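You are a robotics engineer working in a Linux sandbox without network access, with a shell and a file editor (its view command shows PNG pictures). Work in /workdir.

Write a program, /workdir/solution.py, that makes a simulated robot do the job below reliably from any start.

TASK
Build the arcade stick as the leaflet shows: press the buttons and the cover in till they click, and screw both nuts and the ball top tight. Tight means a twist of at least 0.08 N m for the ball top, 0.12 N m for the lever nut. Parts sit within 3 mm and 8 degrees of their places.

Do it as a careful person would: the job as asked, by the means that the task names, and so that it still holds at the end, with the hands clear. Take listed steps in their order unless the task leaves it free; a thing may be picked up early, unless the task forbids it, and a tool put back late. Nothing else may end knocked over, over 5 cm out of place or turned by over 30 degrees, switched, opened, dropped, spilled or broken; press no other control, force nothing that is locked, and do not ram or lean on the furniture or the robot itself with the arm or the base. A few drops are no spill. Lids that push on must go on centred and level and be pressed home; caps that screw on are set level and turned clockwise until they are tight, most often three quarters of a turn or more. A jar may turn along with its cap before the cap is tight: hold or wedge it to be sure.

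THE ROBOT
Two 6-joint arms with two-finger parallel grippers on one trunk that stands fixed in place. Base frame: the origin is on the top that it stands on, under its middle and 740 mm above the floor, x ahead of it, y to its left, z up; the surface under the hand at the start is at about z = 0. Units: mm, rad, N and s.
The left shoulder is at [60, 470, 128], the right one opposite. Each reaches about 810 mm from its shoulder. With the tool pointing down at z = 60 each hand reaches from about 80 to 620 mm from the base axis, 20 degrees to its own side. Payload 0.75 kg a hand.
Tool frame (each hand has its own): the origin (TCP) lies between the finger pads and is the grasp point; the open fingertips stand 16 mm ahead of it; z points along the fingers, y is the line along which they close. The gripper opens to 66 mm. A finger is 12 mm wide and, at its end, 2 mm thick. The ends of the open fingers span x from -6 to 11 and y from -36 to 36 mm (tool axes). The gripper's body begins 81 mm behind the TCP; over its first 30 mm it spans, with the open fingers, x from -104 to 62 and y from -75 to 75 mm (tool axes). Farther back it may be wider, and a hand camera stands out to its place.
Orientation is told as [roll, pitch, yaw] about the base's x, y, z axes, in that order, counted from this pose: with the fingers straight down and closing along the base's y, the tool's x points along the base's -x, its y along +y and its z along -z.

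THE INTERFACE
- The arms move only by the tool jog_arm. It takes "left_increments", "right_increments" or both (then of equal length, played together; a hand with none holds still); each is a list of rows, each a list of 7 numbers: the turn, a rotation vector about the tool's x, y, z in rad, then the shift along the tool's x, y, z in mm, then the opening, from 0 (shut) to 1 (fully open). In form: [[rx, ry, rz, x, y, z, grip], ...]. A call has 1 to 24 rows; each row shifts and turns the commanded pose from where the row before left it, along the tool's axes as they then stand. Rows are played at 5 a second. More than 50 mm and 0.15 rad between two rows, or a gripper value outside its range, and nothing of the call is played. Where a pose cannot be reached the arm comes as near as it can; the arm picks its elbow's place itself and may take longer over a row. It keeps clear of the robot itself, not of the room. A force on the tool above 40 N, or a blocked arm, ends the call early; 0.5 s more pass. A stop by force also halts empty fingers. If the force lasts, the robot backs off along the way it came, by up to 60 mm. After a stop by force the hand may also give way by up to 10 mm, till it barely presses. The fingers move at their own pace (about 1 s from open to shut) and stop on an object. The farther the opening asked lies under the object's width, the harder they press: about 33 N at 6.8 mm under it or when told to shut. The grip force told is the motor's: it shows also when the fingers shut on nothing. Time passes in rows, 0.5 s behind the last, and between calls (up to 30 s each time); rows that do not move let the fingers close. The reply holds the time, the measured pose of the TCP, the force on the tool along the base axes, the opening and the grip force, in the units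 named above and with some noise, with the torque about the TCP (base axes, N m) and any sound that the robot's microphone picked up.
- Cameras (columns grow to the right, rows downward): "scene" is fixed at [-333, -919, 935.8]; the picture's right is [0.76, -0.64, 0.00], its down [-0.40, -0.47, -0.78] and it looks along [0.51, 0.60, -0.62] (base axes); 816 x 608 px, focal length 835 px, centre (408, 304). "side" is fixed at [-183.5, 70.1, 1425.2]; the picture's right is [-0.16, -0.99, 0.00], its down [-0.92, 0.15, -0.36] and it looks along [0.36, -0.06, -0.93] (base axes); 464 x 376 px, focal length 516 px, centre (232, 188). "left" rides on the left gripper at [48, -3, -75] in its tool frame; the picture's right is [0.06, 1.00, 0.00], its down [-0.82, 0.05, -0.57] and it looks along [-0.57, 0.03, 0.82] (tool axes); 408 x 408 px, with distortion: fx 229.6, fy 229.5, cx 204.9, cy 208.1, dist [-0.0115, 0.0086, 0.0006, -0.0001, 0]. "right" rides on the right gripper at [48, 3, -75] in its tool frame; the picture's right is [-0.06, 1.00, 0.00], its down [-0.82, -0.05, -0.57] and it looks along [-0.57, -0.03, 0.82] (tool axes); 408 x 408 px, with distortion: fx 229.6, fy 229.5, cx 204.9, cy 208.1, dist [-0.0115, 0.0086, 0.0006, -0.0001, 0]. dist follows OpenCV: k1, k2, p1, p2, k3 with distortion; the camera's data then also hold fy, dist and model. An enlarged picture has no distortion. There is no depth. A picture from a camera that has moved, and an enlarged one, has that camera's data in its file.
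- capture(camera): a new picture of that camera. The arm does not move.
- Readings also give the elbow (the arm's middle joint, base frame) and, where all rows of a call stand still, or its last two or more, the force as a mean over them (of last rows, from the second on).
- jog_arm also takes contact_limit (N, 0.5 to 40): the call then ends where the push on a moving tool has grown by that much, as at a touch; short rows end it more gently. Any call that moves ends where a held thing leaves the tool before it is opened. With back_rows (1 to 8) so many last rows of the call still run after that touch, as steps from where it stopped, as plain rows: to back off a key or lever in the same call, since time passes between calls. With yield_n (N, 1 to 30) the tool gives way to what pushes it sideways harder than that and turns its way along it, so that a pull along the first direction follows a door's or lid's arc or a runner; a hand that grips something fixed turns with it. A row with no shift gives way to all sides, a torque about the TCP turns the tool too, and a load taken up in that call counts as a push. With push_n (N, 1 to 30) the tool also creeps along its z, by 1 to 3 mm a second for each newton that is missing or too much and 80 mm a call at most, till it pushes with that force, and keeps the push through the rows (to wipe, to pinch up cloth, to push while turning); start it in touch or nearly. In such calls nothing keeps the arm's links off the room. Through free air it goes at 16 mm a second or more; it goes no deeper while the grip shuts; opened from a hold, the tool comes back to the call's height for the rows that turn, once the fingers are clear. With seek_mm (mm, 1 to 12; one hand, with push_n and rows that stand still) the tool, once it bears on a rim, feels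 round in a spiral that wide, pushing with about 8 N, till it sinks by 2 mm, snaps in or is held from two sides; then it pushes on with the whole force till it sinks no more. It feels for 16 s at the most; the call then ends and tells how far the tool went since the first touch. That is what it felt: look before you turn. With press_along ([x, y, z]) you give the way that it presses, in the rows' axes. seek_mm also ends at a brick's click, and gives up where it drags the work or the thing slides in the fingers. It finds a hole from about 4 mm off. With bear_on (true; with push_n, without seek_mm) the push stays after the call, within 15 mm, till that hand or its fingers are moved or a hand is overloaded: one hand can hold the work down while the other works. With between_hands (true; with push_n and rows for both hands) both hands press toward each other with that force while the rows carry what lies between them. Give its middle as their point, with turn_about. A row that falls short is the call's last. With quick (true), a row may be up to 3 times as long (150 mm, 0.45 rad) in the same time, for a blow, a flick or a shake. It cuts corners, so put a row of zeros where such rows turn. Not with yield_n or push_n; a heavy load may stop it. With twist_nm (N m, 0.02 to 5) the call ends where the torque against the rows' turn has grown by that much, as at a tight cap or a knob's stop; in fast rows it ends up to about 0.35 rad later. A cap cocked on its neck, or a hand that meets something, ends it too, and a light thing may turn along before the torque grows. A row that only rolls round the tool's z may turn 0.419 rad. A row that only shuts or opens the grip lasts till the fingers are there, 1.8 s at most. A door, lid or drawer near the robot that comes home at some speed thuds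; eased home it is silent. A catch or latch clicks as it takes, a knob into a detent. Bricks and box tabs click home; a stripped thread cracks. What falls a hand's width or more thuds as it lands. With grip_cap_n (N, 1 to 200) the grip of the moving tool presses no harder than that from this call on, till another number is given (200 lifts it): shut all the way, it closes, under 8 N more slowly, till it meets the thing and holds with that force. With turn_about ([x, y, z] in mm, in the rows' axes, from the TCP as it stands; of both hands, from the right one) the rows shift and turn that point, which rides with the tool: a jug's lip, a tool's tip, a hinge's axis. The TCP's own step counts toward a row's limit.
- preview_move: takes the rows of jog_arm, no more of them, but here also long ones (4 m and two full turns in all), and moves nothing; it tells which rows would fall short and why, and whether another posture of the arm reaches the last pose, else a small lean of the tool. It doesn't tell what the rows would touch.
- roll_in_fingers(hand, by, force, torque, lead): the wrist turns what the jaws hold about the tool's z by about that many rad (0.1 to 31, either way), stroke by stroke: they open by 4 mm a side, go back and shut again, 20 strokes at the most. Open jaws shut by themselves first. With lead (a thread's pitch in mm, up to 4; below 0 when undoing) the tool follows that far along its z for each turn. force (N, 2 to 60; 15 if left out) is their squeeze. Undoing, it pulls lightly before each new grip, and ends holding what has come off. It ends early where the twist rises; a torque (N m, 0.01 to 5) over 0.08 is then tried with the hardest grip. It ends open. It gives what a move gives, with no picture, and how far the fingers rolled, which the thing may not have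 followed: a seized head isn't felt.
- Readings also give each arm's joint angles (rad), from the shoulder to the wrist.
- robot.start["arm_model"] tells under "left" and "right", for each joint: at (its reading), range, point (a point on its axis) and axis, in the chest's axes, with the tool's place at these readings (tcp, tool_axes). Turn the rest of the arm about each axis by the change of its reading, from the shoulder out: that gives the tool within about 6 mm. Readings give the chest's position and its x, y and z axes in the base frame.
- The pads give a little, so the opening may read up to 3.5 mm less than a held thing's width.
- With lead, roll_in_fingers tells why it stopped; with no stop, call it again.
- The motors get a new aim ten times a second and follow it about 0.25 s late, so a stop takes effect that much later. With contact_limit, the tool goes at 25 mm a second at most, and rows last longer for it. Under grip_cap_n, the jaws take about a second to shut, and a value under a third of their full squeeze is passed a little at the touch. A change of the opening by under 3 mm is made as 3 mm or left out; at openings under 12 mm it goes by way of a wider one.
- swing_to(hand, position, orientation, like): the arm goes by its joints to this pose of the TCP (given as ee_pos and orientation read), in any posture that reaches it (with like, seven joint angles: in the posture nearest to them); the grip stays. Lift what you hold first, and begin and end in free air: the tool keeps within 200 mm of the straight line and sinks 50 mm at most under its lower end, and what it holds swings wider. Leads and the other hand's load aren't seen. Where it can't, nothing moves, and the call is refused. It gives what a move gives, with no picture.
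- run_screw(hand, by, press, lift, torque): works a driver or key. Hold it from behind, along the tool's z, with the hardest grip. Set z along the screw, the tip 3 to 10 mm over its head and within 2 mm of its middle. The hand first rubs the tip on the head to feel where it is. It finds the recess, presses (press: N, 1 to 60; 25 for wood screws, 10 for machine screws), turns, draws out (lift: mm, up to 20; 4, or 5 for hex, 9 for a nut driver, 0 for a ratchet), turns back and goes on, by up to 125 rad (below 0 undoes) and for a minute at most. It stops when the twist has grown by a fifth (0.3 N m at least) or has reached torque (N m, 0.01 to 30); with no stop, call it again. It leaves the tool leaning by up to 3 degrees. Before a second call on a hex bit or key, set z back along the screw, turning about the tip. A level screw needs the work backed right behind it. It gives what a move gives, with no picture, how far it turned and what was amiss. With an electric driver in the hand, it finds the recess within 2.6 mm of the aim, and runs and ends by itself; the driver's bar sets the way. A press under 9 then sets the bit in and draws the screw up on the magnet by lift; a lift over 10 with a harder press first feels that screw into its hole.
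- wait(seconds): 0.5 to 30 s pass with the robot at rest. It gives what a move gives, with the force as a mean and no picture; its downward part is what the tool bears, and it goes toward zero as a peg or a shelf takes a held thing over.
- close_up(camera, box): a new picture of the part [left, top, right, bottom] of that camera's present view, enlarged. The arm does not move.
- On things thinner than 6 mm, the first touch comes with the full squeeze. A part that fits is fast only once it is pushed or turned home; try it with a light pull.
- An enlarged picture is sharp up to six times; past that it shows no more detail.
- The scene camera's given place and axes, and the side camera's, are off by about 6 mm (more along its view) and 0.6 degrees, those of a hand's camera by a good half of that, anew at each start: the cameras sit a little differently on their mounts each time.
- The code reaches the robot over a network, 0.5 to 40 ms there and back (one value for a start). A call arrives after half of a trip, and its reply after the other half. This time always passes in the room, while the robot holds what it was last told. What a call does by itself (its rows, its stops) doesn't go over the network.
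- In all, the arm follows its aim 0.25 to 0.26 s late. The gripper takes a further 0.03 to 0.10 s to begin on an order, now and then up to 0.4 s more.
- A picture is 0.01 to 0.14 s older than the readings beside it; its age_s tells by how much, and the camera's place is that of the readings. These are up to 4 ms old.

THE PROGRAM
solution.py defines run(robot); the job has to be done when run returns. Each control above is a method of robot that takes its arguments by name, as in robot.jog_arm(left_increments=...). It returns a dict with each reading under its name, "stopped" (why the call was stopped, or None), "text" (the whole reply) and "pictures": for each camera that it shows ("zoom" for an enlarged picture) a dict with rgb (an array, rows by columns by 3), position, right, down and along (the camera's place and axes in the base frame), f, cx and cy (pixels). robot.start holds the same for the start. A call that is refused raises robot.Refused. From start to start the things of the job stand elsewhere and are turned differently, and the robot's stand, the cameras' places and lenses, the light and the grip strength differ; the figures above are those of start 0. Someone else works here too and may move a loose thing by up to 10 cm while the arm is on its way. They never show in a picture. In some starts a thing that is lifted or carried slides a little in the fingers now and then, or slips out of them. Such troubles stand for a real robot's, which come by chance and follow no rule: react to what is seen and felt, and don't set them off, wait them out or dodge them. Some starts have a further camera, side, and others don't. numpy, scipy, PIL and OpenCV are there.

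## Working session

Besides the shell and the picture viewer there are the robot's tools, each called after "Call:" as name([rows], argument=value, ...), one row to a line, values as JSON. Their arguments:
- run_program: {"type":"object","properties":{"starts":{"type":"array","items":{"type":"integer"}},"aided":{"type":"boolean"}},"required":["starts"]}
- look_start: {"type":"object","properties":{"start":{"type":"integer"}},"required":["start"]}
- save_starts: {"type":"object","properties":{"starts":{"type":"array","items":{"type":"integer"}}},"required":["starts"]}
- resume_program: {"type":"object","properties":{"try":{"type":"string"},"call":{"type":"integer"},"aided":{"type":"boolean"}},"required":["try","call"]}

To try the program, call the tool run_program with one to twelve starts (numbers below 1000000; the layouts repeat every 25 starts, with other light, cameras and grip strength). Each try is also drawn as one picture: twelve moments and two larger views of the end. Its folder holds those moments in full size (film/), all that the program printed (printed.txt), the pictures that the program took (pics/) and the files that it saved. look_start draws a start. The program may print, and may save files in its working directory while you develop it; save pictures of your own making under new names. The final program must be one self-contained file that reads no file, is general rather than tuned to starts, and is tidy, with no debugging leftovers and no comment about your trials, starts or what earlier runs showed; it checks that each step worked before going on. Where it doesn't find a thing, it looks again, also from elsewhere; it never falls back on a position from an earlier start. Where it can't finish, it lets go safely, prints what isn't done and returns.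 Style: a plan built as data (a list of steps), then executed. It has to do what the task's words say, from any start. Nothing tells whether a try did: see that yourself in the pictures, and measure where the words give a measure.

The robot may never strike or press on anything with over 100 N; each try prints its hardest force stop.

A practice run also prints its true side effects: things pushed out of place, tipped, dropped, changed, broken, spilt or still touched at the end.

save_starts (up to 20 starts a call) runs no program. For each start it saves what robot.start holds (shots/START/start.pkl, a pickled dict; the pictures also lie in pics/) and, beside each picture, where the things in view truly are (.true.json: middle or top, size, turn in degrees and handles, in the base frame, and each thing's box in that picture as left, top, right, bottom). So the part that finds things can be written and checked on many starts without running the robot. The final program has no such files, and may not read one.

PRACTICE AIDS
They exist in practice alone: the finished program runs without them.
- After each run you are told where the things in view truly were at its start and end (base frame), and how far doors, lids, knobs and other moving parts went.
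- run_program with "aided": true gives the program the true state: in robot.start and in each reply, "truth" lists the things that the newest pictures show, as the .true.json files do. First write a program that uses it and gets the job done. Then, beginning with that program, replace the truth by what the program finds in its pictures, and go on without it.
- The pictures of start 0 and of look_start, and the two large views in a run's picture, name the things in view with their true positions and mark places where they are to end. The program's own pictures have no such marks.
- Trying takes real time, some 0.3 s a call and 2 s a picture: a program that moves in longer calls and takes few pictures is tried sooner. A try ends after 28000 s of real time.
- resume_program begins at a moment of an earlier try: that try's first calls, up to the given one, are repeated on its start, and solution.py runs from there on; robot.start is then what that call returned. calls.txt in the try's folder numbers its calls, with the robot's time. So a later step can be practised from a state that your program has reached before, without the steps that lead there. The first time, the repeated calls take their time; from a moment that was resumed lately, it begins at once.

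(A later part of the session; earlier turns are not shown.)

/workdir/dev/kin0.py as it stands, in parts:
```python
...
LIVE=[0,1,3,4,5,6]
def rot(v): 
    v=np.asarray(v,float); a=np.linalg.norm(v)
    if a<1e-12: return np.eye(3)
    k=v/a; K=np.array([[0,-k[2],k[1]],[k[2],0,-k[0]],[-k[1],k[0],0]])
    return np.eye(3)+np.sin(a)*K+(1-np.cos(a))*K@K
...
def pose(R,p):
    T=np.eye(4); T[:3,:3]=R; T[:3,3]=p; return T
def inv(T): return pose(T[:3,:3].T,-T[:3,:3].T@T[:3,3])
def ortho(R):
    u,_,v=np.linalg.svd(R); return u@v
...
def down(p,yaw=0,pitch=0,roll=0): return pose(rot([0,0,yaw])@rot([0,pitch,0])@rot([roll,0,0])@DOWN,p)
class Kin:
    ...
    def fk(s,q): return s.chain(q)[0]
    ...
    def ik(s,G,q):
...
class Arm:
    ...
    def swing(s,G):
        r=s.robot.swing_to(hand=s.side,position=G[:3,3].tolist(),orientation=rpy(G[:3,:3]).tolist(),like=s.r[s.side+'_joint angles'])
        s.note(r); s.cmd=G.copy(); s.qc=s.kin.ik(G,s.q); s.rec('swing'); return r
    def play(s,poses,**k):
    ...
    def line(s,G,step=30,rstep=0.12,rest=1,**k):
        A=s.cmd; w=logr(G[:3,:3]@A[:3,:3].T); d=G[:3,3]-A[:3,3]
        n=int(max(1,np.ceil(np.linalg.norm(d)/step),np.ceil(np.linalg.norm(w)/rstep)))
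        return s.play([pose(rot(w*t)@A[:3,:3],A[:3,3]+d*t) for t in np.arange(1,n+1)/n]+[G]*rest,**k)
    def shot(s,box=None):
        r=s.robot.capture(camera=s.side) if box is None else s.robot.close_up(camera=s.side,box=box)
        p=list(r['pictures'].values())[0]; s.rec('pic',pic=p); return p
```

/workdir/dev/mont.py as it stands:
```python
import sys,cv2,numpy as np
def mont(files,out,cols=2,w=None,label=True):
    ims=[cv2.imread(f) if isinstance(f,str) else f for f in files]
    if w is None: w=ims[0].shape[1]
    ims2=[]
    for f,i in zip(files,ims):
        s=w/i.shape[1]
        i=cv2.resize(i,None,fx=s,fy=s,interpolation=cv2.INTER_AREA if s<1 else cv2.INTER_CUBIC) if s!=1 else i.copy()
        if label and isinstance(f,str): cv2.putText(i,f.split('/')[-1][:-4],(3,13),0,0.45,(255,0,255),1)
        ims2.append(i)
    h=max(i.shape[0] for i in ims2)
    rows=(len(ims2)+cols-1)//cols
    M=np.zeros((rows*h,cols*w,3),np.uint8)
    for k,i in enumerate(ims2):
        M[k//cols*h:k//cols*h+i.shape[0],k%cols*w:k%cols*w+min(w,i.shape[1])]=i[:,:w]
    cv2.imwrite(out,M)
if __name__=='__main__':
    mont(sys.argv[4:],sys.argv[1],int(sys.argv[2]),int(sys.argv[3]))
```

Call:
run_program(starts=[5])

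```text
start 5: the program ran to its end; ended at 126 s after 135 calls; force stops 0; side effects: none; picture: runs/005_start5/film.png
truly, at the start (base frame, mm): arcade stick case middle [275.0, -15.0, 29.0], turned -90.0 degrees; lever unit middle [242.0, 334.0, 39.0], turned -89.0 degrees; shaft sleeve middle [435.0, 97.0, 16.0], turned -161.0 degrees; dust disc middle [265.0, 447.0, 5.0], turned 165.0 degrees; encoder board middle [288.0, 229.0, 11.0], turned -89.0 degrees; large push button middle [284.0, -310.0, 17.0], turned -90.0 degrees; large push button middle [412.0, -121.0, 13.0], turned 101.0 degrees; large push button middle [345.0, -370.0, 17.0], turned -143.0 degrees; large push button middle [209.0, -349.0, 17.0], turned 130.0 degrees; large push button middle [418.0, -366.0, 17.0], turned -76.0 degrees; large push button middle [346.0, -310.0, 17.0], turned -90.0 degrees; large push button middle [205.0, -259.0, 17.0], turned 119.0 degrees; large push button middle [439.0, -491.0, 13.0], turned 125.0 degrees; small push button middle [137.0, -120.0, 13.0], turned 113.0 degrees; small push button middle [284.0, -248.0, 17.0], turned -90.0 degrees; small push button middle [219.0, -452.0, 13.0], turned 115.0 degrees
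truly, at the end (base frame, mm): arcade stick case middle [275.0, -15.0, 29.0], turned -90.0 degrees; lever unit middle [242.0, 334.0, 39.0], turned -89.0 degrees; shaft sleeve middle [435.0, 97.0, 16.0], turned -161.0 degrees; dust disc middle [265.0, 447.0, 5.0], turned 165.0 degrees; encoder board middle [288.0, 229.0, 11.0], turned -89.0 degrees; large push button middle [284.0, -310.0, 17.0], turned -90.0 degrees; large push button middle [412.0, -121.0, 13.0], turned 101.0 degrees; large push button middle [345.0, -370.0, 17.0], turned -143.0 degrees; large push button middle [209.0, -349.0, 17.0], turned 130.0 degrees; large push button middle [418.0, -366.0, 17.0], turned -76.0 degrees; large push button middle [346.0, -310.0, 17.0], turned -90.0 degrees; large push button middle [205.0, -259.0, 17.0], turned 119.0 degrees; large push button middle [439.0, -491.0, 13.0], turned 125.0 degrees; small push button middle [137.0, -120.0, 13.0], turned 113.0 degrees; small push button middle [284.0, -248.0, 17.0], turned -90.0 degrees; small push button middle [219.0, -452.0, 13.0], turned 115.0 degrees
008  -0.0025 -0.0231  0.0046] [0.7, 3.7, 1.0] [0.07, -0.06, 0.01]
4 -0.005 [ 0.005   0.0191  0.0082 -0.0028 -0.0127  0.005 ] [-0.3, -0.4, -1.1] [0.09, -0.1, 0.0]
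4 0.0 [ 0.0041  0.0203  0.0072 -0.0019 -0.0065  0.0041] [-0.5, 0.7, 0.1] [0.1, -0.12, -0.04]
4 0.01 [ 0.0037  0.0193  0.0081 -0.001   0.0056  0.0035] [-0.1, -1.9, -1.3] [0.13, -0.11, 0.01]
4 0.02 [ 0.0045  0.0193  0.0066 -0.003   0.0129  0.0063] [0.4, 0.7, -0.4] [0.11, -0.1, 0.0]
4 0 [ 0.0044  0.0195  0.0068 -0.0021  0.0049  0.0042] [-0.7, -1.1, -0.3] [-0.17, 0.07, 0.03]
5 0.06 [ 0.0044  0.0194  0.0072 -0.0022 -0.0007  0.0574] [2.1, 2.7, 1.4] [-0.13, 0.11, 0.05]
5 0.05 [ 0.0044  0.0194  0.0075 -0.0022 -0.0011  0.0574] [2.4, 2.9, 1.1] [-0.12, 0.06, 0.0]
5 0.04 [ 0.0026  0.0198  0.0073  0.0015 -0.0003  0.0464] [-0.1, 0.7, 0.3] [-0.11, 0.02, 0.01]
5 0.035 [0.0026 0.0203 0.0062 0.0013 0.0003 0.0384] [1.1, 1.3, 0.7] [-0.14, 0.13, -0.03]
5 0.03 [0.0026 0.0203 0.0062 0.0013 0.0003 0.0384] [0.4, 1.9, 0.1] [-0.1, 0.08, 0.01]
5 0.025 [ 0.0024  0.0182  0.009  -0.0023 -0.0022  0.0353] [-0.4, -1.1, -1.6] [0.12, -0.03, -0.02]
5 0.02 [ 0.0019  0.0186  0.008   0.002  -0.0015  0.0277] [-1.1, -1.4, -1.5] [0.04, -0.06, -0.01]
5 0.015 [ 0.0038  0.0186  0.0076 -0.0025 -0.0013  0.0267] [0.0, 0.4, -0.2] [0.05, 0.04, -0.04]
5 0.01 [ 0.0033  0.0191  0.0063  0.0018 -0.0002  0.0181] [0.1, 2.3, 1.9] [-0.13, 0.04, 0.0]
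5 0 [0.0034 0.0191 0.006  0.0015 0.0001 0.0082] [0.2, 0.8, 1.8] [-0.11, 0.01, 0.01]
5 -0.02 [ 0.0033  0.019   0.0061  0.001   0.0001 -0.0109] [1.2, 2.3, 1.8] [-0.14, -0.01, -0.01]
5 -0.04 [ 0.0042  0.0192  0.0062 -0.004  -0.0006 -0.0328] [-0.8, -1.1, -1.1] [0.1, 0.03, 0.01]
5 -0.03 [ 0.0016  0.0183  0.0072  0.0015 -0.0019 -0.0336] [0.7, 1.5, 0.5] [-0.12, 0.04, 0.01]
5 -0.02 [ 0.0017  0.0183  0.0071 -0.0017 -0.0017 -0.0173] [-1.9, -0.5, -1.3] [0.1, -0.01, 0.01]
5 -0.015 [ 0.0019  0.0186  0.0063 -0.0017 -0.0013 -0.0172] [-0.1, -0.9, -0.9] [0.06, 0.0, -0.02]
5 -0.01 [ 0.002   0.0176  0.0071 -0.0017  0.0011 -0.0101] [-1.9, -3.1, -2.2] [0.11, -0.13, -0.01]
5 -0.005 [ 0.0026  0.0187  0.0049  0.0011  0.0016 -0.0066] [0.3, 0.9, 1.0] [-0.14, 0.08, 0.03]
5 0.0 [ 0.0026  0.0187  0.0049  0.0011  0.0016 -0.0066] [0.1, 1.0, 1.6] [-0.17, 0.04, -0.01]
5 0.01 [ 0.0039  0.0177  0.0066 -0.0024 -0.0003  0.0109] [0.9, 0.9, 1.3] [-0.06, 0.08, 0.04]
5 0.02 [ 0.0039  0.0188  0.0053 -0.0008 -0.0005  0.0209] [1.3, 1.2, 0.5] [-0.05, 0.06, 0.02]
5 0 [ 0.0043  0.0186  0.0056 -0.0011 -0.0006  0.0072] [-0.8, -1.3, -1.2] [0.04, -0.05, -0.01]
```

```bash
cd /workdir; ls runs/005_start5 runs/005_start5/pics; head -28 runs/005_start5/printed.txt | cut -c1-200 | grep -v right_; python3 - <<'EOF'
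import pickle,numpy as np,sys
sys.path.insert(0,'dev')
from kin0 import *
np.set_printoptions(precision=1,suppress=True,linewidth=150)
log=pickle.load(open('runs/005_start5/log.pkl','rb'))
for e in log[:4]: print(e['kind'],(e['q']-e['qc'])*1000, (e['q']-np.array(e['r'][e['side']+'_joint angles'])[LIVE])*1000)
q0=log[3]['qc']
for j in range(6):
    E=log[4+21*j:4+21*j+21]
    print('cmd ',np.array([e['qc'][j]-q0[j] for e in E])*1000)
    print('err ',np.array([e['q'][j]-e['qc'][j] for e in E])*1000)
EOF
```

```text
runs/005_start5:
calls.txt
film
film.png
log.pkl
pics
printed.txt
solution.py

runs/005_start5/pics:
000_left.json
000_left.png
000_right.json
000_right.png
000_scene.json
000_scene.png
000_side.json
000_side.png
004_scene.json
004_scene.png
005_zoom.json
005_zoom.png
006_zoom.json
006_zoom.png
007_zoom.json
007_zoom.png
008_zoom.json
008_zoom.png
clock: 2.1
left_ee_pos: [301.3, 297.8, 212.1]
left_orientation: [0.018, 0.023, 0.002]
left_force: [4.1, -2.6, 2.1]
left_wrist_torque: [0.03, 0.1, 0.0]
left_width: 66.0
left_finger_force: 0.0
left_joint angles: [0.62, -0.185, 0.0, 1.829, 0.0, 1.525, 0.62]
left_elbow: [62.8, 468.0, 433.8]
chest position: [-0.0, -0.1, 128.0]
chest axes: [[1.0, 0.0, 0.0], [0.0, 1.0, 0.0], [0.0, 0.0, 1.0]]
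head pan, tilt: [-0.03, 1.028] 1.3709526062011719
3.3 [ 301.1 -297.   213.4]
4.0 [ 300.7 -297.5  213. ]
0 0.06 [ 0.0588  0.0129 -0.0002 -0.0001  0.0012  0.0018] [-0.9, -4.0, -1.6] [0.13, -0.07, -0.03]
0 0.05 [ 0.0542  0.0138 -0.0009 -0.0001  0.0009 -0.0018] [-1.2, -1.1, -1.1] [0.11, -0.06, -0.02]
0 0.04 [ 0.0412  0.0142  0.0017  0.0016 -0.0009 -0.0019] [0.6, 2.2, 1.8] [-0.12, 0.07, 0.01]
0 0.035 [ 0.0371  0.0152  0.0009  0.0005  0.0006 -0.003 ] [0.0, 1.5, 1.4] [-0.13, 0.06, 0.0]
0 0.03 [ 0.0329  0.0154  0.0005  0.0005  0.0007 -0.0022] [0.7, 1.9, 0.4] [-0.07, 0.03, -0.02]
0 0.025 [ 0.0272  0.0143  0.0052 -0.0003 -0.0033 -0.0029] [1.4, 2.1, 0.7] [-0.1, 0.1, -0.01]
swing [ 4.3 28.3 -1.5 -1.2  2.4  6.2] [ 0.2 -0.8  1.2 -0.8  1.8  1.3]
swing [ 5.5 29.6 -7.2  0.9  7.8 10.3] [ 0.6  0.6 -1.3  1.4  1.2 -1.4]
swing [ 4.9 28.   2.5  0.9 -0.3  9.7] [-0.   0.7 -1.   1.4  1.8 -0. ]
jog [-4.  13.8 -1.4  1.5  2.6 -4.1] [ 0.2  0.6 -1.1  0.3  0.4  1.4]
cmd  [ 60.  50.  40.  35.  30.  25.  20.  15.  10.  -0. -20. -40. -30. -20. -15. -10.  -5.  -0.  10.  20.  -0.]
err  [-1.2  4.2  1.2  2.1  2.9  2.2  3.2  4.   4.7  4.9  2.6  4.2 -1.8 -1.1 -2.7 -2.9 -1.4 -0.1 -0.5 -1.5  1.9]
cmd  [ 60.  50.  40.  35.  30.  25.  20.  15.  10.  -0. -20. -40. -30. -20. -15. -10.  -5.  -0.  10.  20.  -0.]
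err  [ 0.6 10.5 20.9 25.5 30.5 34.4 36.  40.9 43.6 41.1 44.7 35.5 25.3 14.8  9.8  4.8  3.5  6.9  7.7  8.5 28.9]
cmd  [ 60.  50.  40.  35.  30.  25.  20.  15.  10.   0. -20. -40. -30. -20. -15. -10.  -5.   0.  10.  20.   0.]
err  [-11.2  -1.9   6.7   5.9   4.8   8.3  11.6   6.7   8.6  17.2  12.6  10.1   1.2  -5.6  -4.4  -3.   -3.3  -2.6  -3.    0.6   9.1]
cmd  [ 60.  50.  40.  35.  30.  25.  20.  15.  10.   0. -20. -40. -30. -20. -15. -10.  -5.  -0.  10.  20.   0.]
err  [-4.1  7.   3.5  8.6  1.5  6.5 -0.5  4.5 -1.6  8.4  3.1  4.9 -1.5 -7.  -6.2 -4.7 -5.  -5.6 -3.7 -4.8  4.7]
cmd  [ 60.  50.  40.  35.  30.  25.  20.  15.  10.   0. -20. -40. -30. -20. -15. -10.  -5.   0.  10.  20.   0.]
err  [ -4.1   3.1   7.    9.5   2.6   7.8   5.5   8.    4.2   6.4   1.4   8.5  -1.9 -10.7  -7.4 -13.1  -7.7  -6.5  -4.4  -7.1   4.9]
cmd  [ 60.  50.  40.  35.  30.  25.  20.  15.  10.   0. -20. -40. -30. -20. -15. -10.  -5.  -0.  10.  20.   0.]
err  [-2.6  7.4  6.4  3.4  8.4 10.3  7.7 11.7  8.1  8.2  9.1  7.2 -3.6  2.7 -2.2 -0.1 -1.6 -6.6  0.9  0.9  7.2]
```

```bash
cd /workdir; P=runs/005_start5/pics; python3 dev/mont.py v/a.png 2 816 $P/00{5,6,7,8}_zoom.png; cat $P/005_zoom.json
```

```text
{"position": [-89.2, -2.1, 647.8], "right": [-0.0296, -0.9996, 0.0], "down": [-0.8562, 0.0254, -0.5161], "along": [0.5159, -0.0153, -0.8565], "f": 1660.2, "cx": 406.0, "cy": 323.9, "age_s": 0.034}
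```

View /workdir/v/a.png

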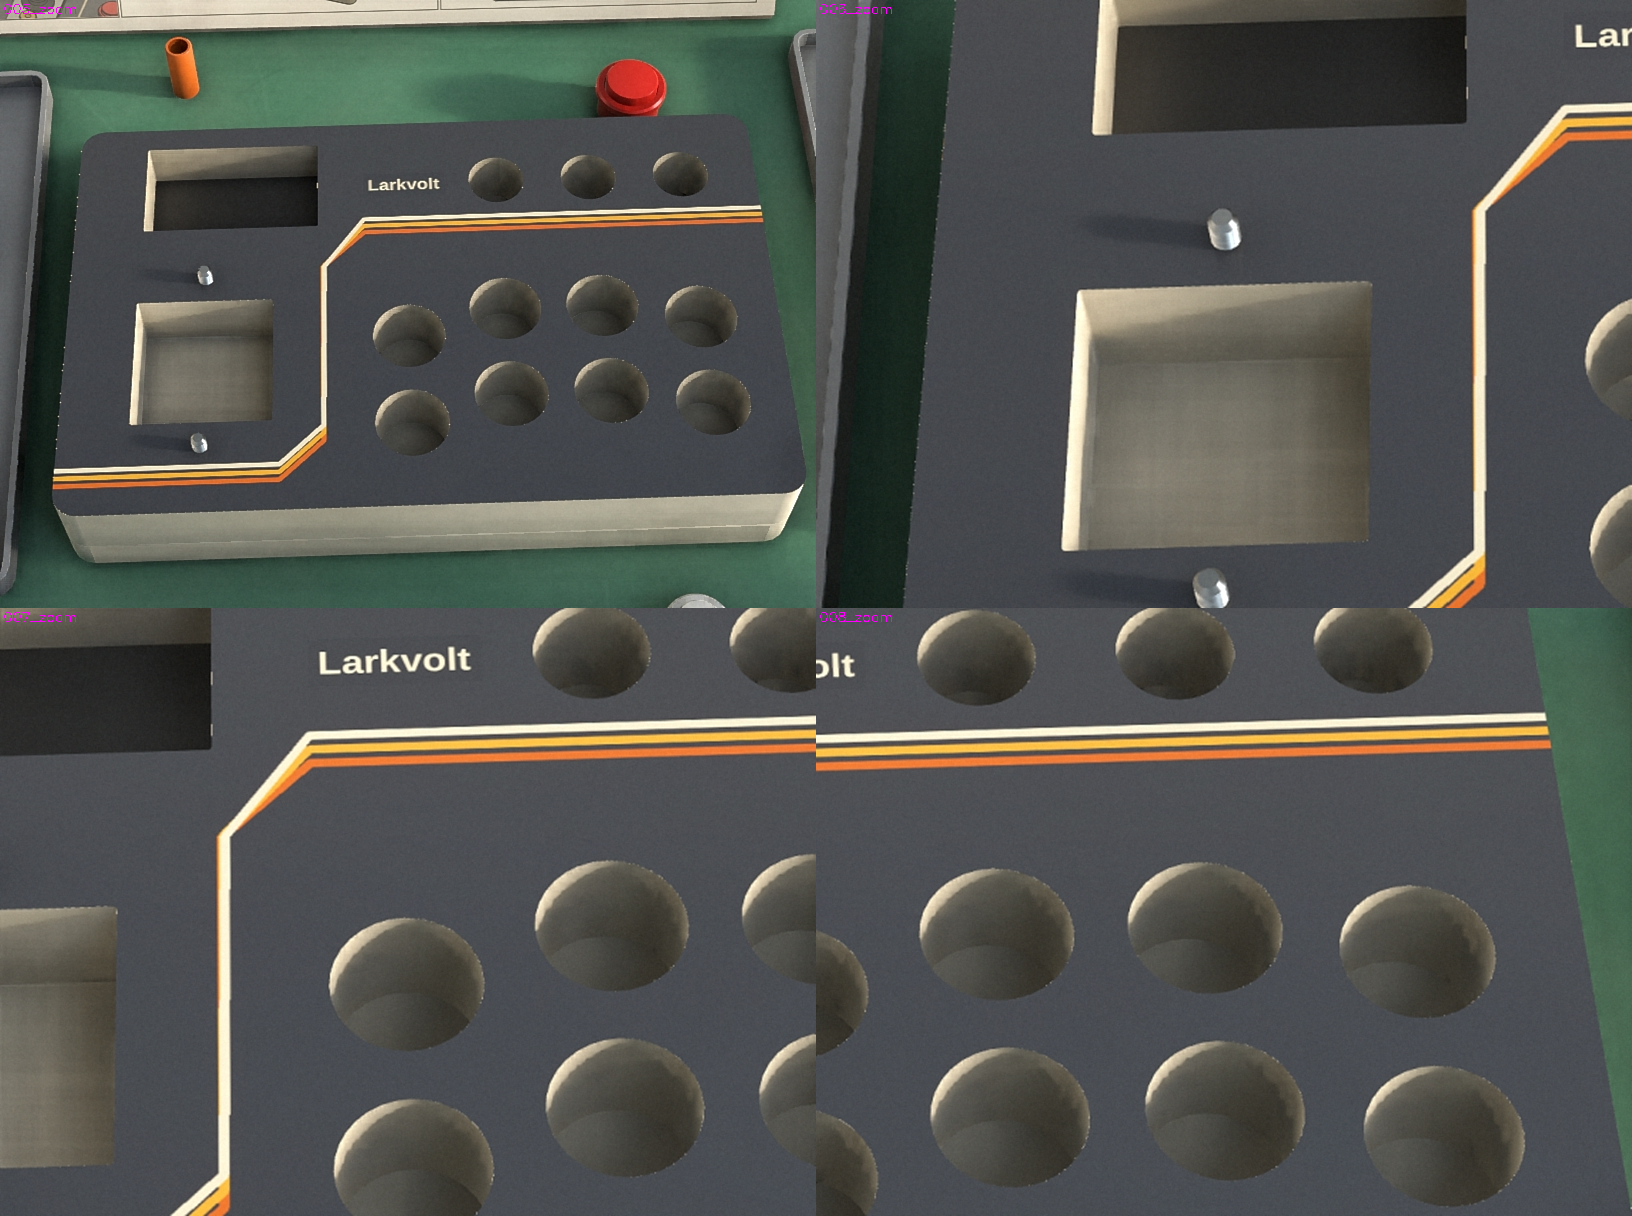

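```bash
cd /workdir; cat > dev/util.py <<'EOF'
import cv2,json,numpy as np,sys,pickle
sys.path.insert(0,'/workdir/dev')
from mont import mont
def load(f):
    p=json.load(open(f+'.json')); p={k:(np.array(v) if isinstance(v,list) else v) for k,v in p.items()}
    p['rgb']=cv2.imread(f+'.png')[:,:,::-1].copy(); return p
def save(f,rgb): cv2.imwrite(f,np.ascontiguousarray(np.clip(rgb,0,255).astype(np.uint8)[:,:,::-1]) if rgb.ndim==3 else rgb)
EOF
cat > dev/m1.py <<'EOF'
from util import *
from kin0 import *
from scipy.optimize import least_squares
from scipy.ndimage import map_coordinates, gaussian_filter
P=[load(f'runs/005_start5/pics/00{i}_zoom') for i in (5,6,7,8)]
p=P[0]
C=pose(ortho(np.array([p['right'],p['down'],p['along']]).T),p['position'])
K=pose(rot([0,0,-np.pi/2]),[275,-15,58])
def proj(x,X,p):
    T=inv(C)@K@pose(rot(x[:3]/100),x[3:6]); Y=X@T[:3,:3].T+T[:3,3]
    return Y[:,:2]/Y[:,2:]*p['f']+[p['cx'],p['cy']]
def rect(x,p,s=5):
    u,v=np.meshgrid(np.arange(-160,160,1/s),np.arange(105,-105,-1/s))
    uv=proj(x,np.c_[u.ravel(),v.ravel(),0*u.ravel()],p).reshape(u.shape+(2,)).astype(np.float32)
    return cv2.remap(p['rgb'],uv[...,0],uv[...,1],cv2.INTER_LINEAR)
def edges(x,p,X,N,r):
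    t=np.linspace(-r,r,81); im=gaussian_filter(p['rgb'].astype(float),(0.7,0.7,0))
    Q=X[:,None]+t[None,:,None]*N[:,None]; uv=proj(x,Q.reshape(-1,3),p)
    V=np.stack([map_coordinates(im[...,c],uv[:,::-1].T,order=3) for c in range(3)],-1).reshape(len(X),81,3)
    g=np.linalg.norm(np.gradient(V,axis=1),axis=2); k=g.argmax(1)
    return X+t[k][:,None]*N, g.max(1)
if __name__=='__main__':
    x=np.zeros(6)
    s=np.linspace(-1,1,60); o=np.ones(60)
    X=np.r_[np.c_[130*s,95*o,0*o],np.c_[130*s,-95*o,0*o],np.c_[150*o,80*s,0*o],np.c_[-150*o,80*s,0*o]]
    N=np.r_[np.c_[0*o,o,0*o],np.c_[0*o,-o,0*o],np.c_[o,0*o,0*o],np.c_[-o,0*o,0*o]]
    for r in (12,4,2,1.5):
        E,g=edges(x,p,X,N,r); uv=proj(x,E,p)
        def f(y):
            a=proj(y,X,p); b=proj(y,X+np.cross(N,[0,0,1]),p)-a; n=np.c_[b[:,1],-b[:,0]]/np.linalg.norm(b,axis=1)[:,None]
            return ((a-uv)*n).sum(1)
        x=least_squares(f,x,loss='cauchy',f_scale=r/6).x; print(x,np.median(abs(f(x))))
    np.save('v/x.npy',x)
    im=rect(x,p)
    for u in range(-150,151,10):
        cv2.line(im,(int((u+160)*5),0),(int((u+160)*5),12),(255,255,0),1); cv2.putText(im,str(u),(int((u+160)*5)-14,26),0,.4,(255,255,0))
    for v in range(-100,101,10):
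        cv2.line(im,(0,int((105-v)*5)),(12,int((105-v)*5)),(255,255,0),1); cv2.putText(im,str(v),(14,int((105-v)*5)+4),0,.4,(255,255,0))
    save('v/a.png',im)
EOF
cd /workdir; PYTHONPATH=dev python3 dev/m1.py
```

```text
Traceback (most recent call last):
  File "/workdir/dev/m1.py", line 1, in <module>
    from util import *
  File "/workdir/dev/util.py", line 1, in <module>
    import cv2,json,numpy as np,sys,pickle
ModuleNotFoundError: No module named 'cv2'
```

View /workdir/v/a.png

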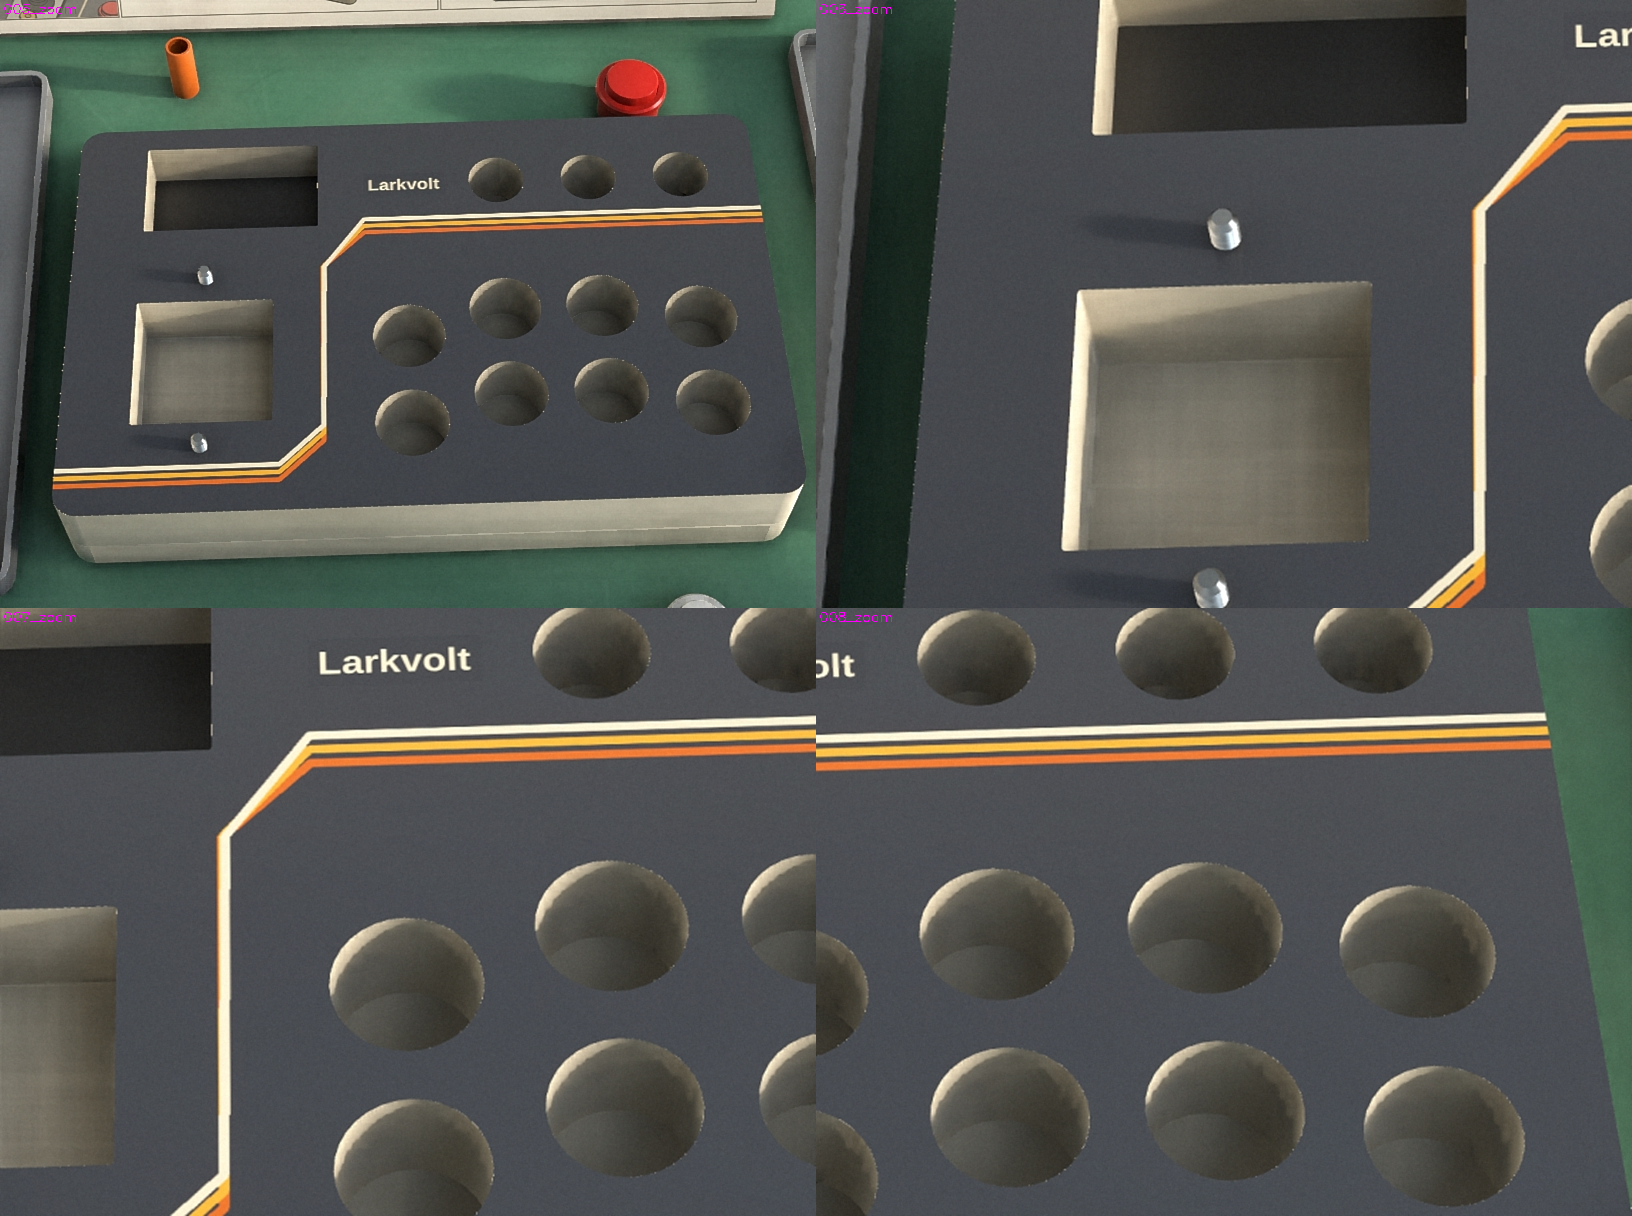

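```bash
cd /workdir; python3 dev/m1.py
```

```text
[ -8.1537861    3.12333998   2.57076358  -1.87041464 -11.51482326
  24.55689723] 1.1007223709117682
[ -8.29945333   5.20072282   3.34413284  -1.19638569 -11.83461394
  25.14107653] 0.6205004916317141
[ -8.43918867   5.58742064   3.46979449  -0.88164585 -12.34264686
  26.11272501] 0.40615717418226527
[ -8.40314677   5.61359419   3.48445483  -0.88625351 -12.29961745
  26.06744602] 0.37158916832999667
```

```bash
cd /workdir; sed -i 's/for r in (12,4,2,1.5):/for r in eval(sys.argv[1]):/' dev/m1.py; python3 dev/m1.py "()"
```

```text
(no output)
```

View /workdir/v/a.png

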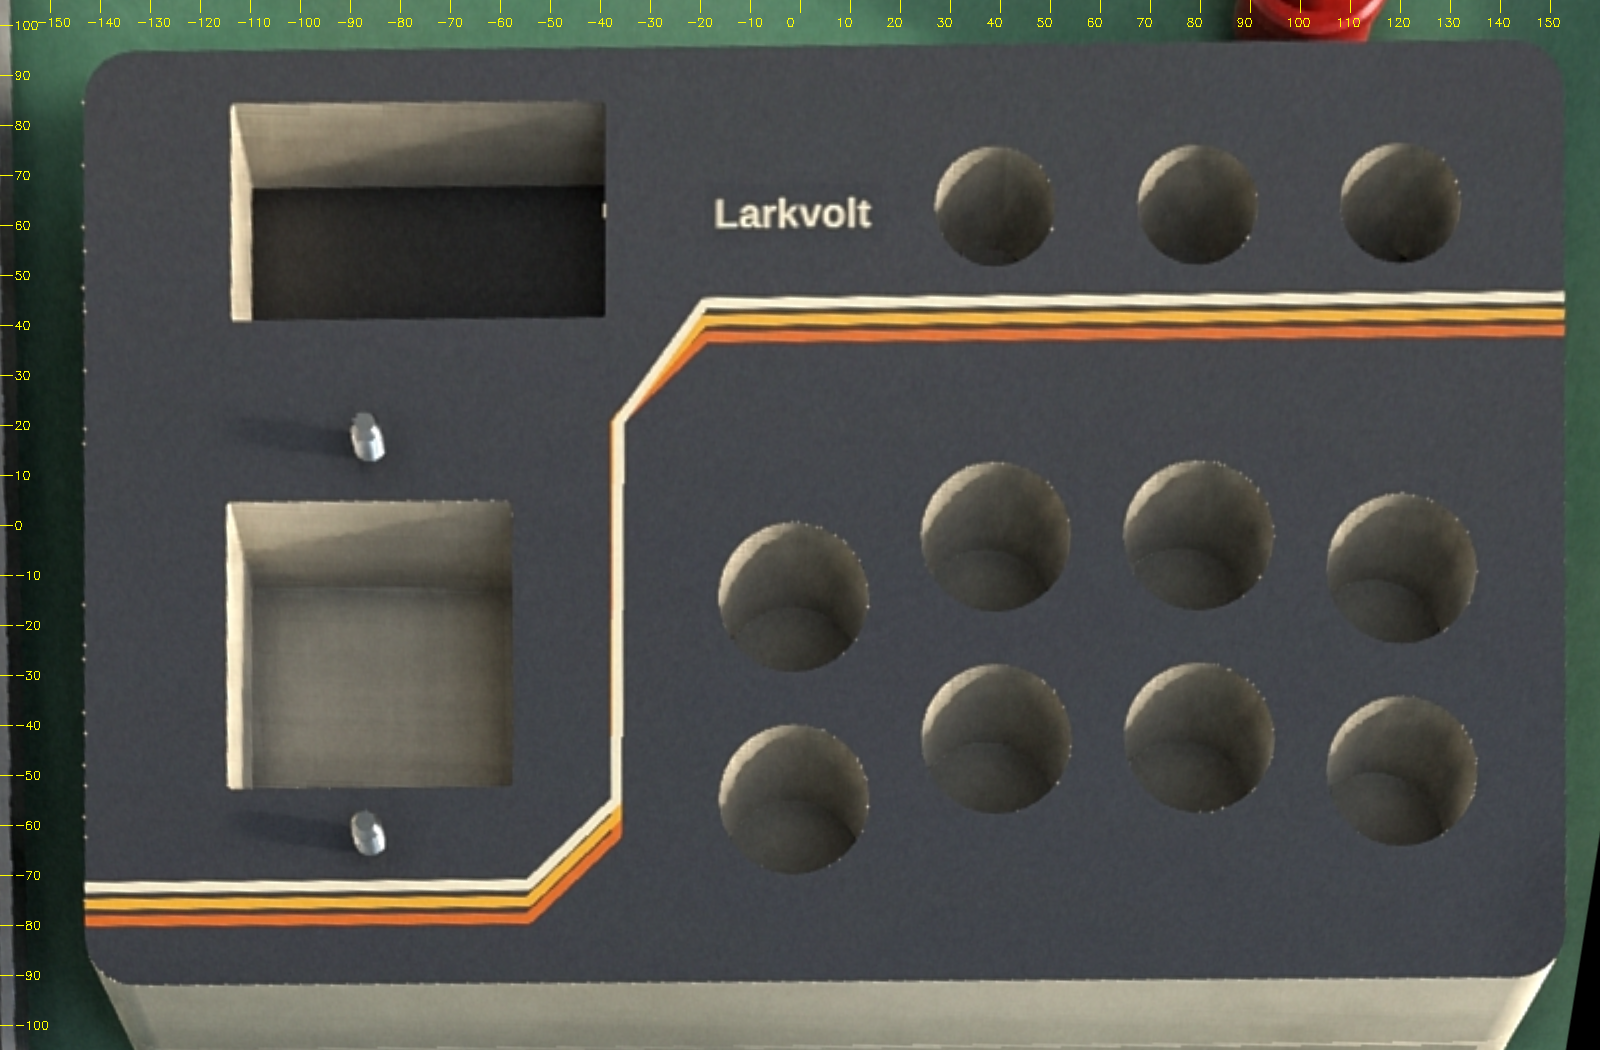

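```bash
cd /workdir; sed -i 's/\[275,-15,58\]/[275,-15,50]/; s/x=np.zeros(6)/x=np.array([0,0,.4,5,7,0.])/' dev/m1.py; python3 dev/m1.py "(3,2,1.5,1)"
cat > dev/m2.py <<'EOF'
from m1 import *
x=np.load('v/x.npy')
def circ(c,r,p):
    a=np.linspace(0,2*np.pi,72,endpoint=False); N=np.c_[np.cos(a),np.sin(a),0*a]; y=np.array([*c,r],float)
    for rr in (3,1.5,1):
        X=np.r_[y[:2],0]+y[2]*N; E,g=edges(x,p,X,N,rr)
        y=least_squares(lambda y:np.linalg.norm(E[:,:2]-y[:2],axis=1)-y[2],y,loss='cauchy',f_scale=rr/8).x
    return y
np.set_printoptions(precision=2,suppress=True)
for c in [(-6,-17),(-6,-58),(35,-5),(35,-46),(76,-5),(76,-46),(117,-12),(117,-53)]: print(circ(c,15,P[0]))
for c in [(35,62),(76,62),(117,62)]: print(circ(c,12,P[0]))
def lin(a,b,p,r=2):
    a=np.array([*a,0.]);b=np.array([*b,0.]); X=a+(b-a)*np.linspace(.1,.9,30)[:,None]; n=np.cross(b-a,[0,0,1]);n/=np.linalg.norm(n)
    E,g=edges(x,p,X,np.tile(n,(30,1)),r); return np.median(E[:15],0)[:2],np.median(E[15:],0)[:2]
for a,b in [((-120,40),(-120,84)),((-44,40),(-44,84)),((-120,40),(-44,40)),((-120,84),(-44,84)),((-121,-54),(-121,4)),((-63,-54),(-63,4)),((-121,-54),(-63,-54)),((-121,4),(-63,4))]: print(lin(a,b,P[0]))
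for a,b,p in [((60,30),(60,48),P[3]),((-120,-86),(-120,-68),P[0]),((-48,-20),(-36,-20),P[2])]:
    t=np.linspace(0,1,int(np.hypot(a[0]-b[0],a[1]-b[1])*4)+1); X=np.c_[a[0]+(b[0]-a[0])*t,a[1]+(b[1]-a[1])*t,0*t]
    uv=proj(x,X,p); V=np.stack([map_coordinates(p['rgb'][...,c].astype(float),uv[:,::-1].T,order=1) for c in range(3)],-1)
    print(' '.join(f"{(q[1] if a[0]==b[0] else q[0]):.2f}:{v[0]:.0f}" for q,v in zip(X,V)))
EOF
python3 dev/m2.py
```

```text
[-0.26164967 -0.86781318  0.15910965  4.69028725  7.31328039  0.16772822] 0.13992156826194158
[-0.26140349 -0.85966172  0.16435454  4.69585048  7.31987654  0.15965022] 0.12244417002511639
[-0.25968912 -0.86023976  0.16230876  4.69826311  7.32232516  0.15619867] 0.15823187115533807
[-0.25993032 -0.84693366  0.17194139  4.70060839  7.3242295   0.15597034] 0.13001288550736745
[ -5.95 -16.98  15.2 ]
[ -5.93 -58.01  15.19]
[35.03 -4.99 15.19]
[ 35.05 -46.01  15.17]
[76.06 -4.96 15.2 ]
[ 76.06 -45.98  15.17]
[117.05 -11.99  15.19]
[117.04 -53.03  15.19]
[35.   62.05 12.16]
[75.97 62.08 12.13]
[117.01  62.07  12.16]
(array([-120. ,   52.9]), array([-120. ,   71.1]))
(array([-43.95,  52.9 ]), array([-43.95,  71.1 ]))
(array([-97.72,  40.05]), array([-66.28,  40.05]))
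(array([-97.72,  84.1 ]), array([-66.28,  84.05]))
(array([-120.95,  -37.  ]), array([-121.,  -13.]))
(array([-62.85, -37.  ]), array([-62.95, -13.  ]))
(array([-104.  ,  -55.05]), array([-80.  , -55.05]))
(array([-104.  ,    3.05]), array([-80.  ,   3.05]))
30.00:79 30.25:80 30.50:77 30.75:77 31.00:79 31.25:78 31.50:78 31.75:78 32.00:80 32.25:80 32.50:78 32.75:77 33.00:79 33.25:82 33.50:81 33.75:80 34.00:80 34.25:79 34.50:94 34.75:146 35.00:206 35.25:235 35.50:243 35.75:242 36.00:242 36.25:240 36.50:229 36.75:192 37.00:132 37.25:92 37.50:81 37.75:79 38.00:99 38.25:166 38.50:233 38.75:252 39.00:251 39.25:252 39.50:254 39.75:252 40.00:226 40.25:169 40.50:112 40.75:85 41.00:77 41.25:89 41.50:140 41.75:210 42.00:248 42.25:255 42.50:252 42.75:253 43.00:254 43.25:255 43.50:217 43.75:141 44.00:92 44.25:79 44.50:78 44.75:80 45.00:80 45.25:82 45.50:80 45.75:78 46.00:78 46.25:79 46.50:80 46.75:79 47.00:80 47.25:81 47.50:83 47.75:83 48.00:81
-86.00:63 -85.75:62 -85.50:64 -85.25:65 -85.00:65 -84.75:64 -84.50:62 -84.25:63 -84.00:65 -83.75:68 -83.50:80 -83.25:97 -83.00:143 -82.75:188 -82.50:208 -82.25:222 -82.00:225 -81.75:226 -81.50:225 -81.25:216 -81.00:201 -80.75:147 -80.50:104 -80.25:83 -80.00:86 -79.75:105 -79.50:168 -79.25:237 -79.00:239 -78.75:241 -78.50:240 -78.25:240 -78.00:240 -77.75:220 -77.50:194 -77.25:136 -77.00:86 -76.75:69 -76.50:74 -76.25:107 -76.00:168 -75.75:244 -75.50:248 -75.25:242 -75.00:242 -74.75:244 -74.50:252 -74.25:209 -74.00:126 -73.75:85 -73.50:56 -73.25:59 -73.00:62 -72.75:64 -72.50:65 -72.25:67 -72.00:67 -71.75:67 -71.50:67 -71.25:66 -71.00:64 -70.75:64 -70.50:65 -70.25:66 -70.00:65 -69.75:66 -69.50:66 -69.25:66 -69.00:66 -68.75:64 -68.50:64 -68.25:64 -68.00:64
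-48.00:73 -47.75:74 -47.50:75 -47.25:74 -47.00:76 -46.75:73 -46.50:72 -46.25:71 -46.00:74 -45.75:74 -45.50:75 -45.25:72 -45.00:74 -44.75:74 -44.50:72 -44.25:74 -44.00:74 -43.75:75 -43.50:77 -43.25:82 -43.00:116 -42.75:186 -42.50:250 -42.25:255 -42.00:254 -41.75:255 -41.50:254 -41.25:254 -41.00:255 -40.75:241 -40.50:149 -40.25:84 -40.00:73 -39.75:76 -39.50:75 -39.25:76 -39.00:75 -38.75:74 -38.50:74 -38.25:76 -38.00:77 -37.75:75 -37.50:73 -37.25:75 -37.00:74 -36.75:73 -36.50:74 -36.25:74 -36.00:73
```

```bash
cd /workdir
cat > dev/e2.py <<'EOF'
def run(robot):
    log=[]
    L=Arm(robot,'left',log); R=Arm(robot,'right',log)
    rng=np.random.default_rng(1)
    case=[t for t in robot.start['truth'] if 'case' in t['name']][0]; log.append(dict(kind='truth',truth=robot.start['truth'],model=robot.start['arm_model']))
    c=np.array(case['centre'])
    L.swing(down([280,380,240],0)); R.swing(down([280,-380,240],0))
    for A,sg in ((L,1),(R,-1)):
        n=0
        while n<34:
            if n<18:
                yaw=rng.uniform(-2.4,1.0)*sg; h=rng.uniform(110,230)
                tgt=c[:2]+[rng.uniform(-50,50),rng.uniform(-100,100)]
                back=(h+25)*0.4-48
                G=down([tgt[0]-back*np.cos(yaw),tgt[1]-back*np.sin(yaw),h],yaw)
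            else:
                p=np.array([rng.uniform(150,400),sg*rng.uniform(100,350),rng.uniform(150,260)])
                d=c-p; yaw=np.arctan2(d[1],d[0])+rng.uniform(-.3,.3)
                el=np.arctan2(np.hypot(d[0],d[1]),p[2]+25)
                G=down(p,yaw,-(el-0.45)*rng.uniform(.3,1),rng.uniform(-.2,.2))
            q=A.kin.ik(G,A.qc)
            if np.linalg.norm(A.kin.fk(q)-G)>.1 or (q<A.kin.rng[:,0]+.1).any() or (q>A.kin.rng[:,1]-.1).any() or G[0,3]<150 or G[0,3]>400: continue
            n+=1
            # path in joint space
            k=int(np.ceil(np.abs(q-A.qc).max()/0.05))
            q0=A.qc.copy(); P=[]
            for t in np.arange(1,k+1)/k: P.append(A.kin.fk(q0+(q-q0)*t))
            A.play(P+P[-1:]*2)
            A.shot()
            if n%6==0:
                A.play([G]*2); A.shot()
        A.line(pose(A.cmd[:3,:3],[*A.cmd[:2,3],250]))
        A.line(down([280,sg*380,240],0))
        for g in (1,.75,.5,.25,0):
            A.grip=g; A.play([A.cmd]*5); A.shot([104,100,304,300])
        A.grip=1
    pickle.dump(log,open('log.pkl','wb'))
EOF
cat dev/kin0.py dev/e2.py > solution.py
```

```text
(no output)
```

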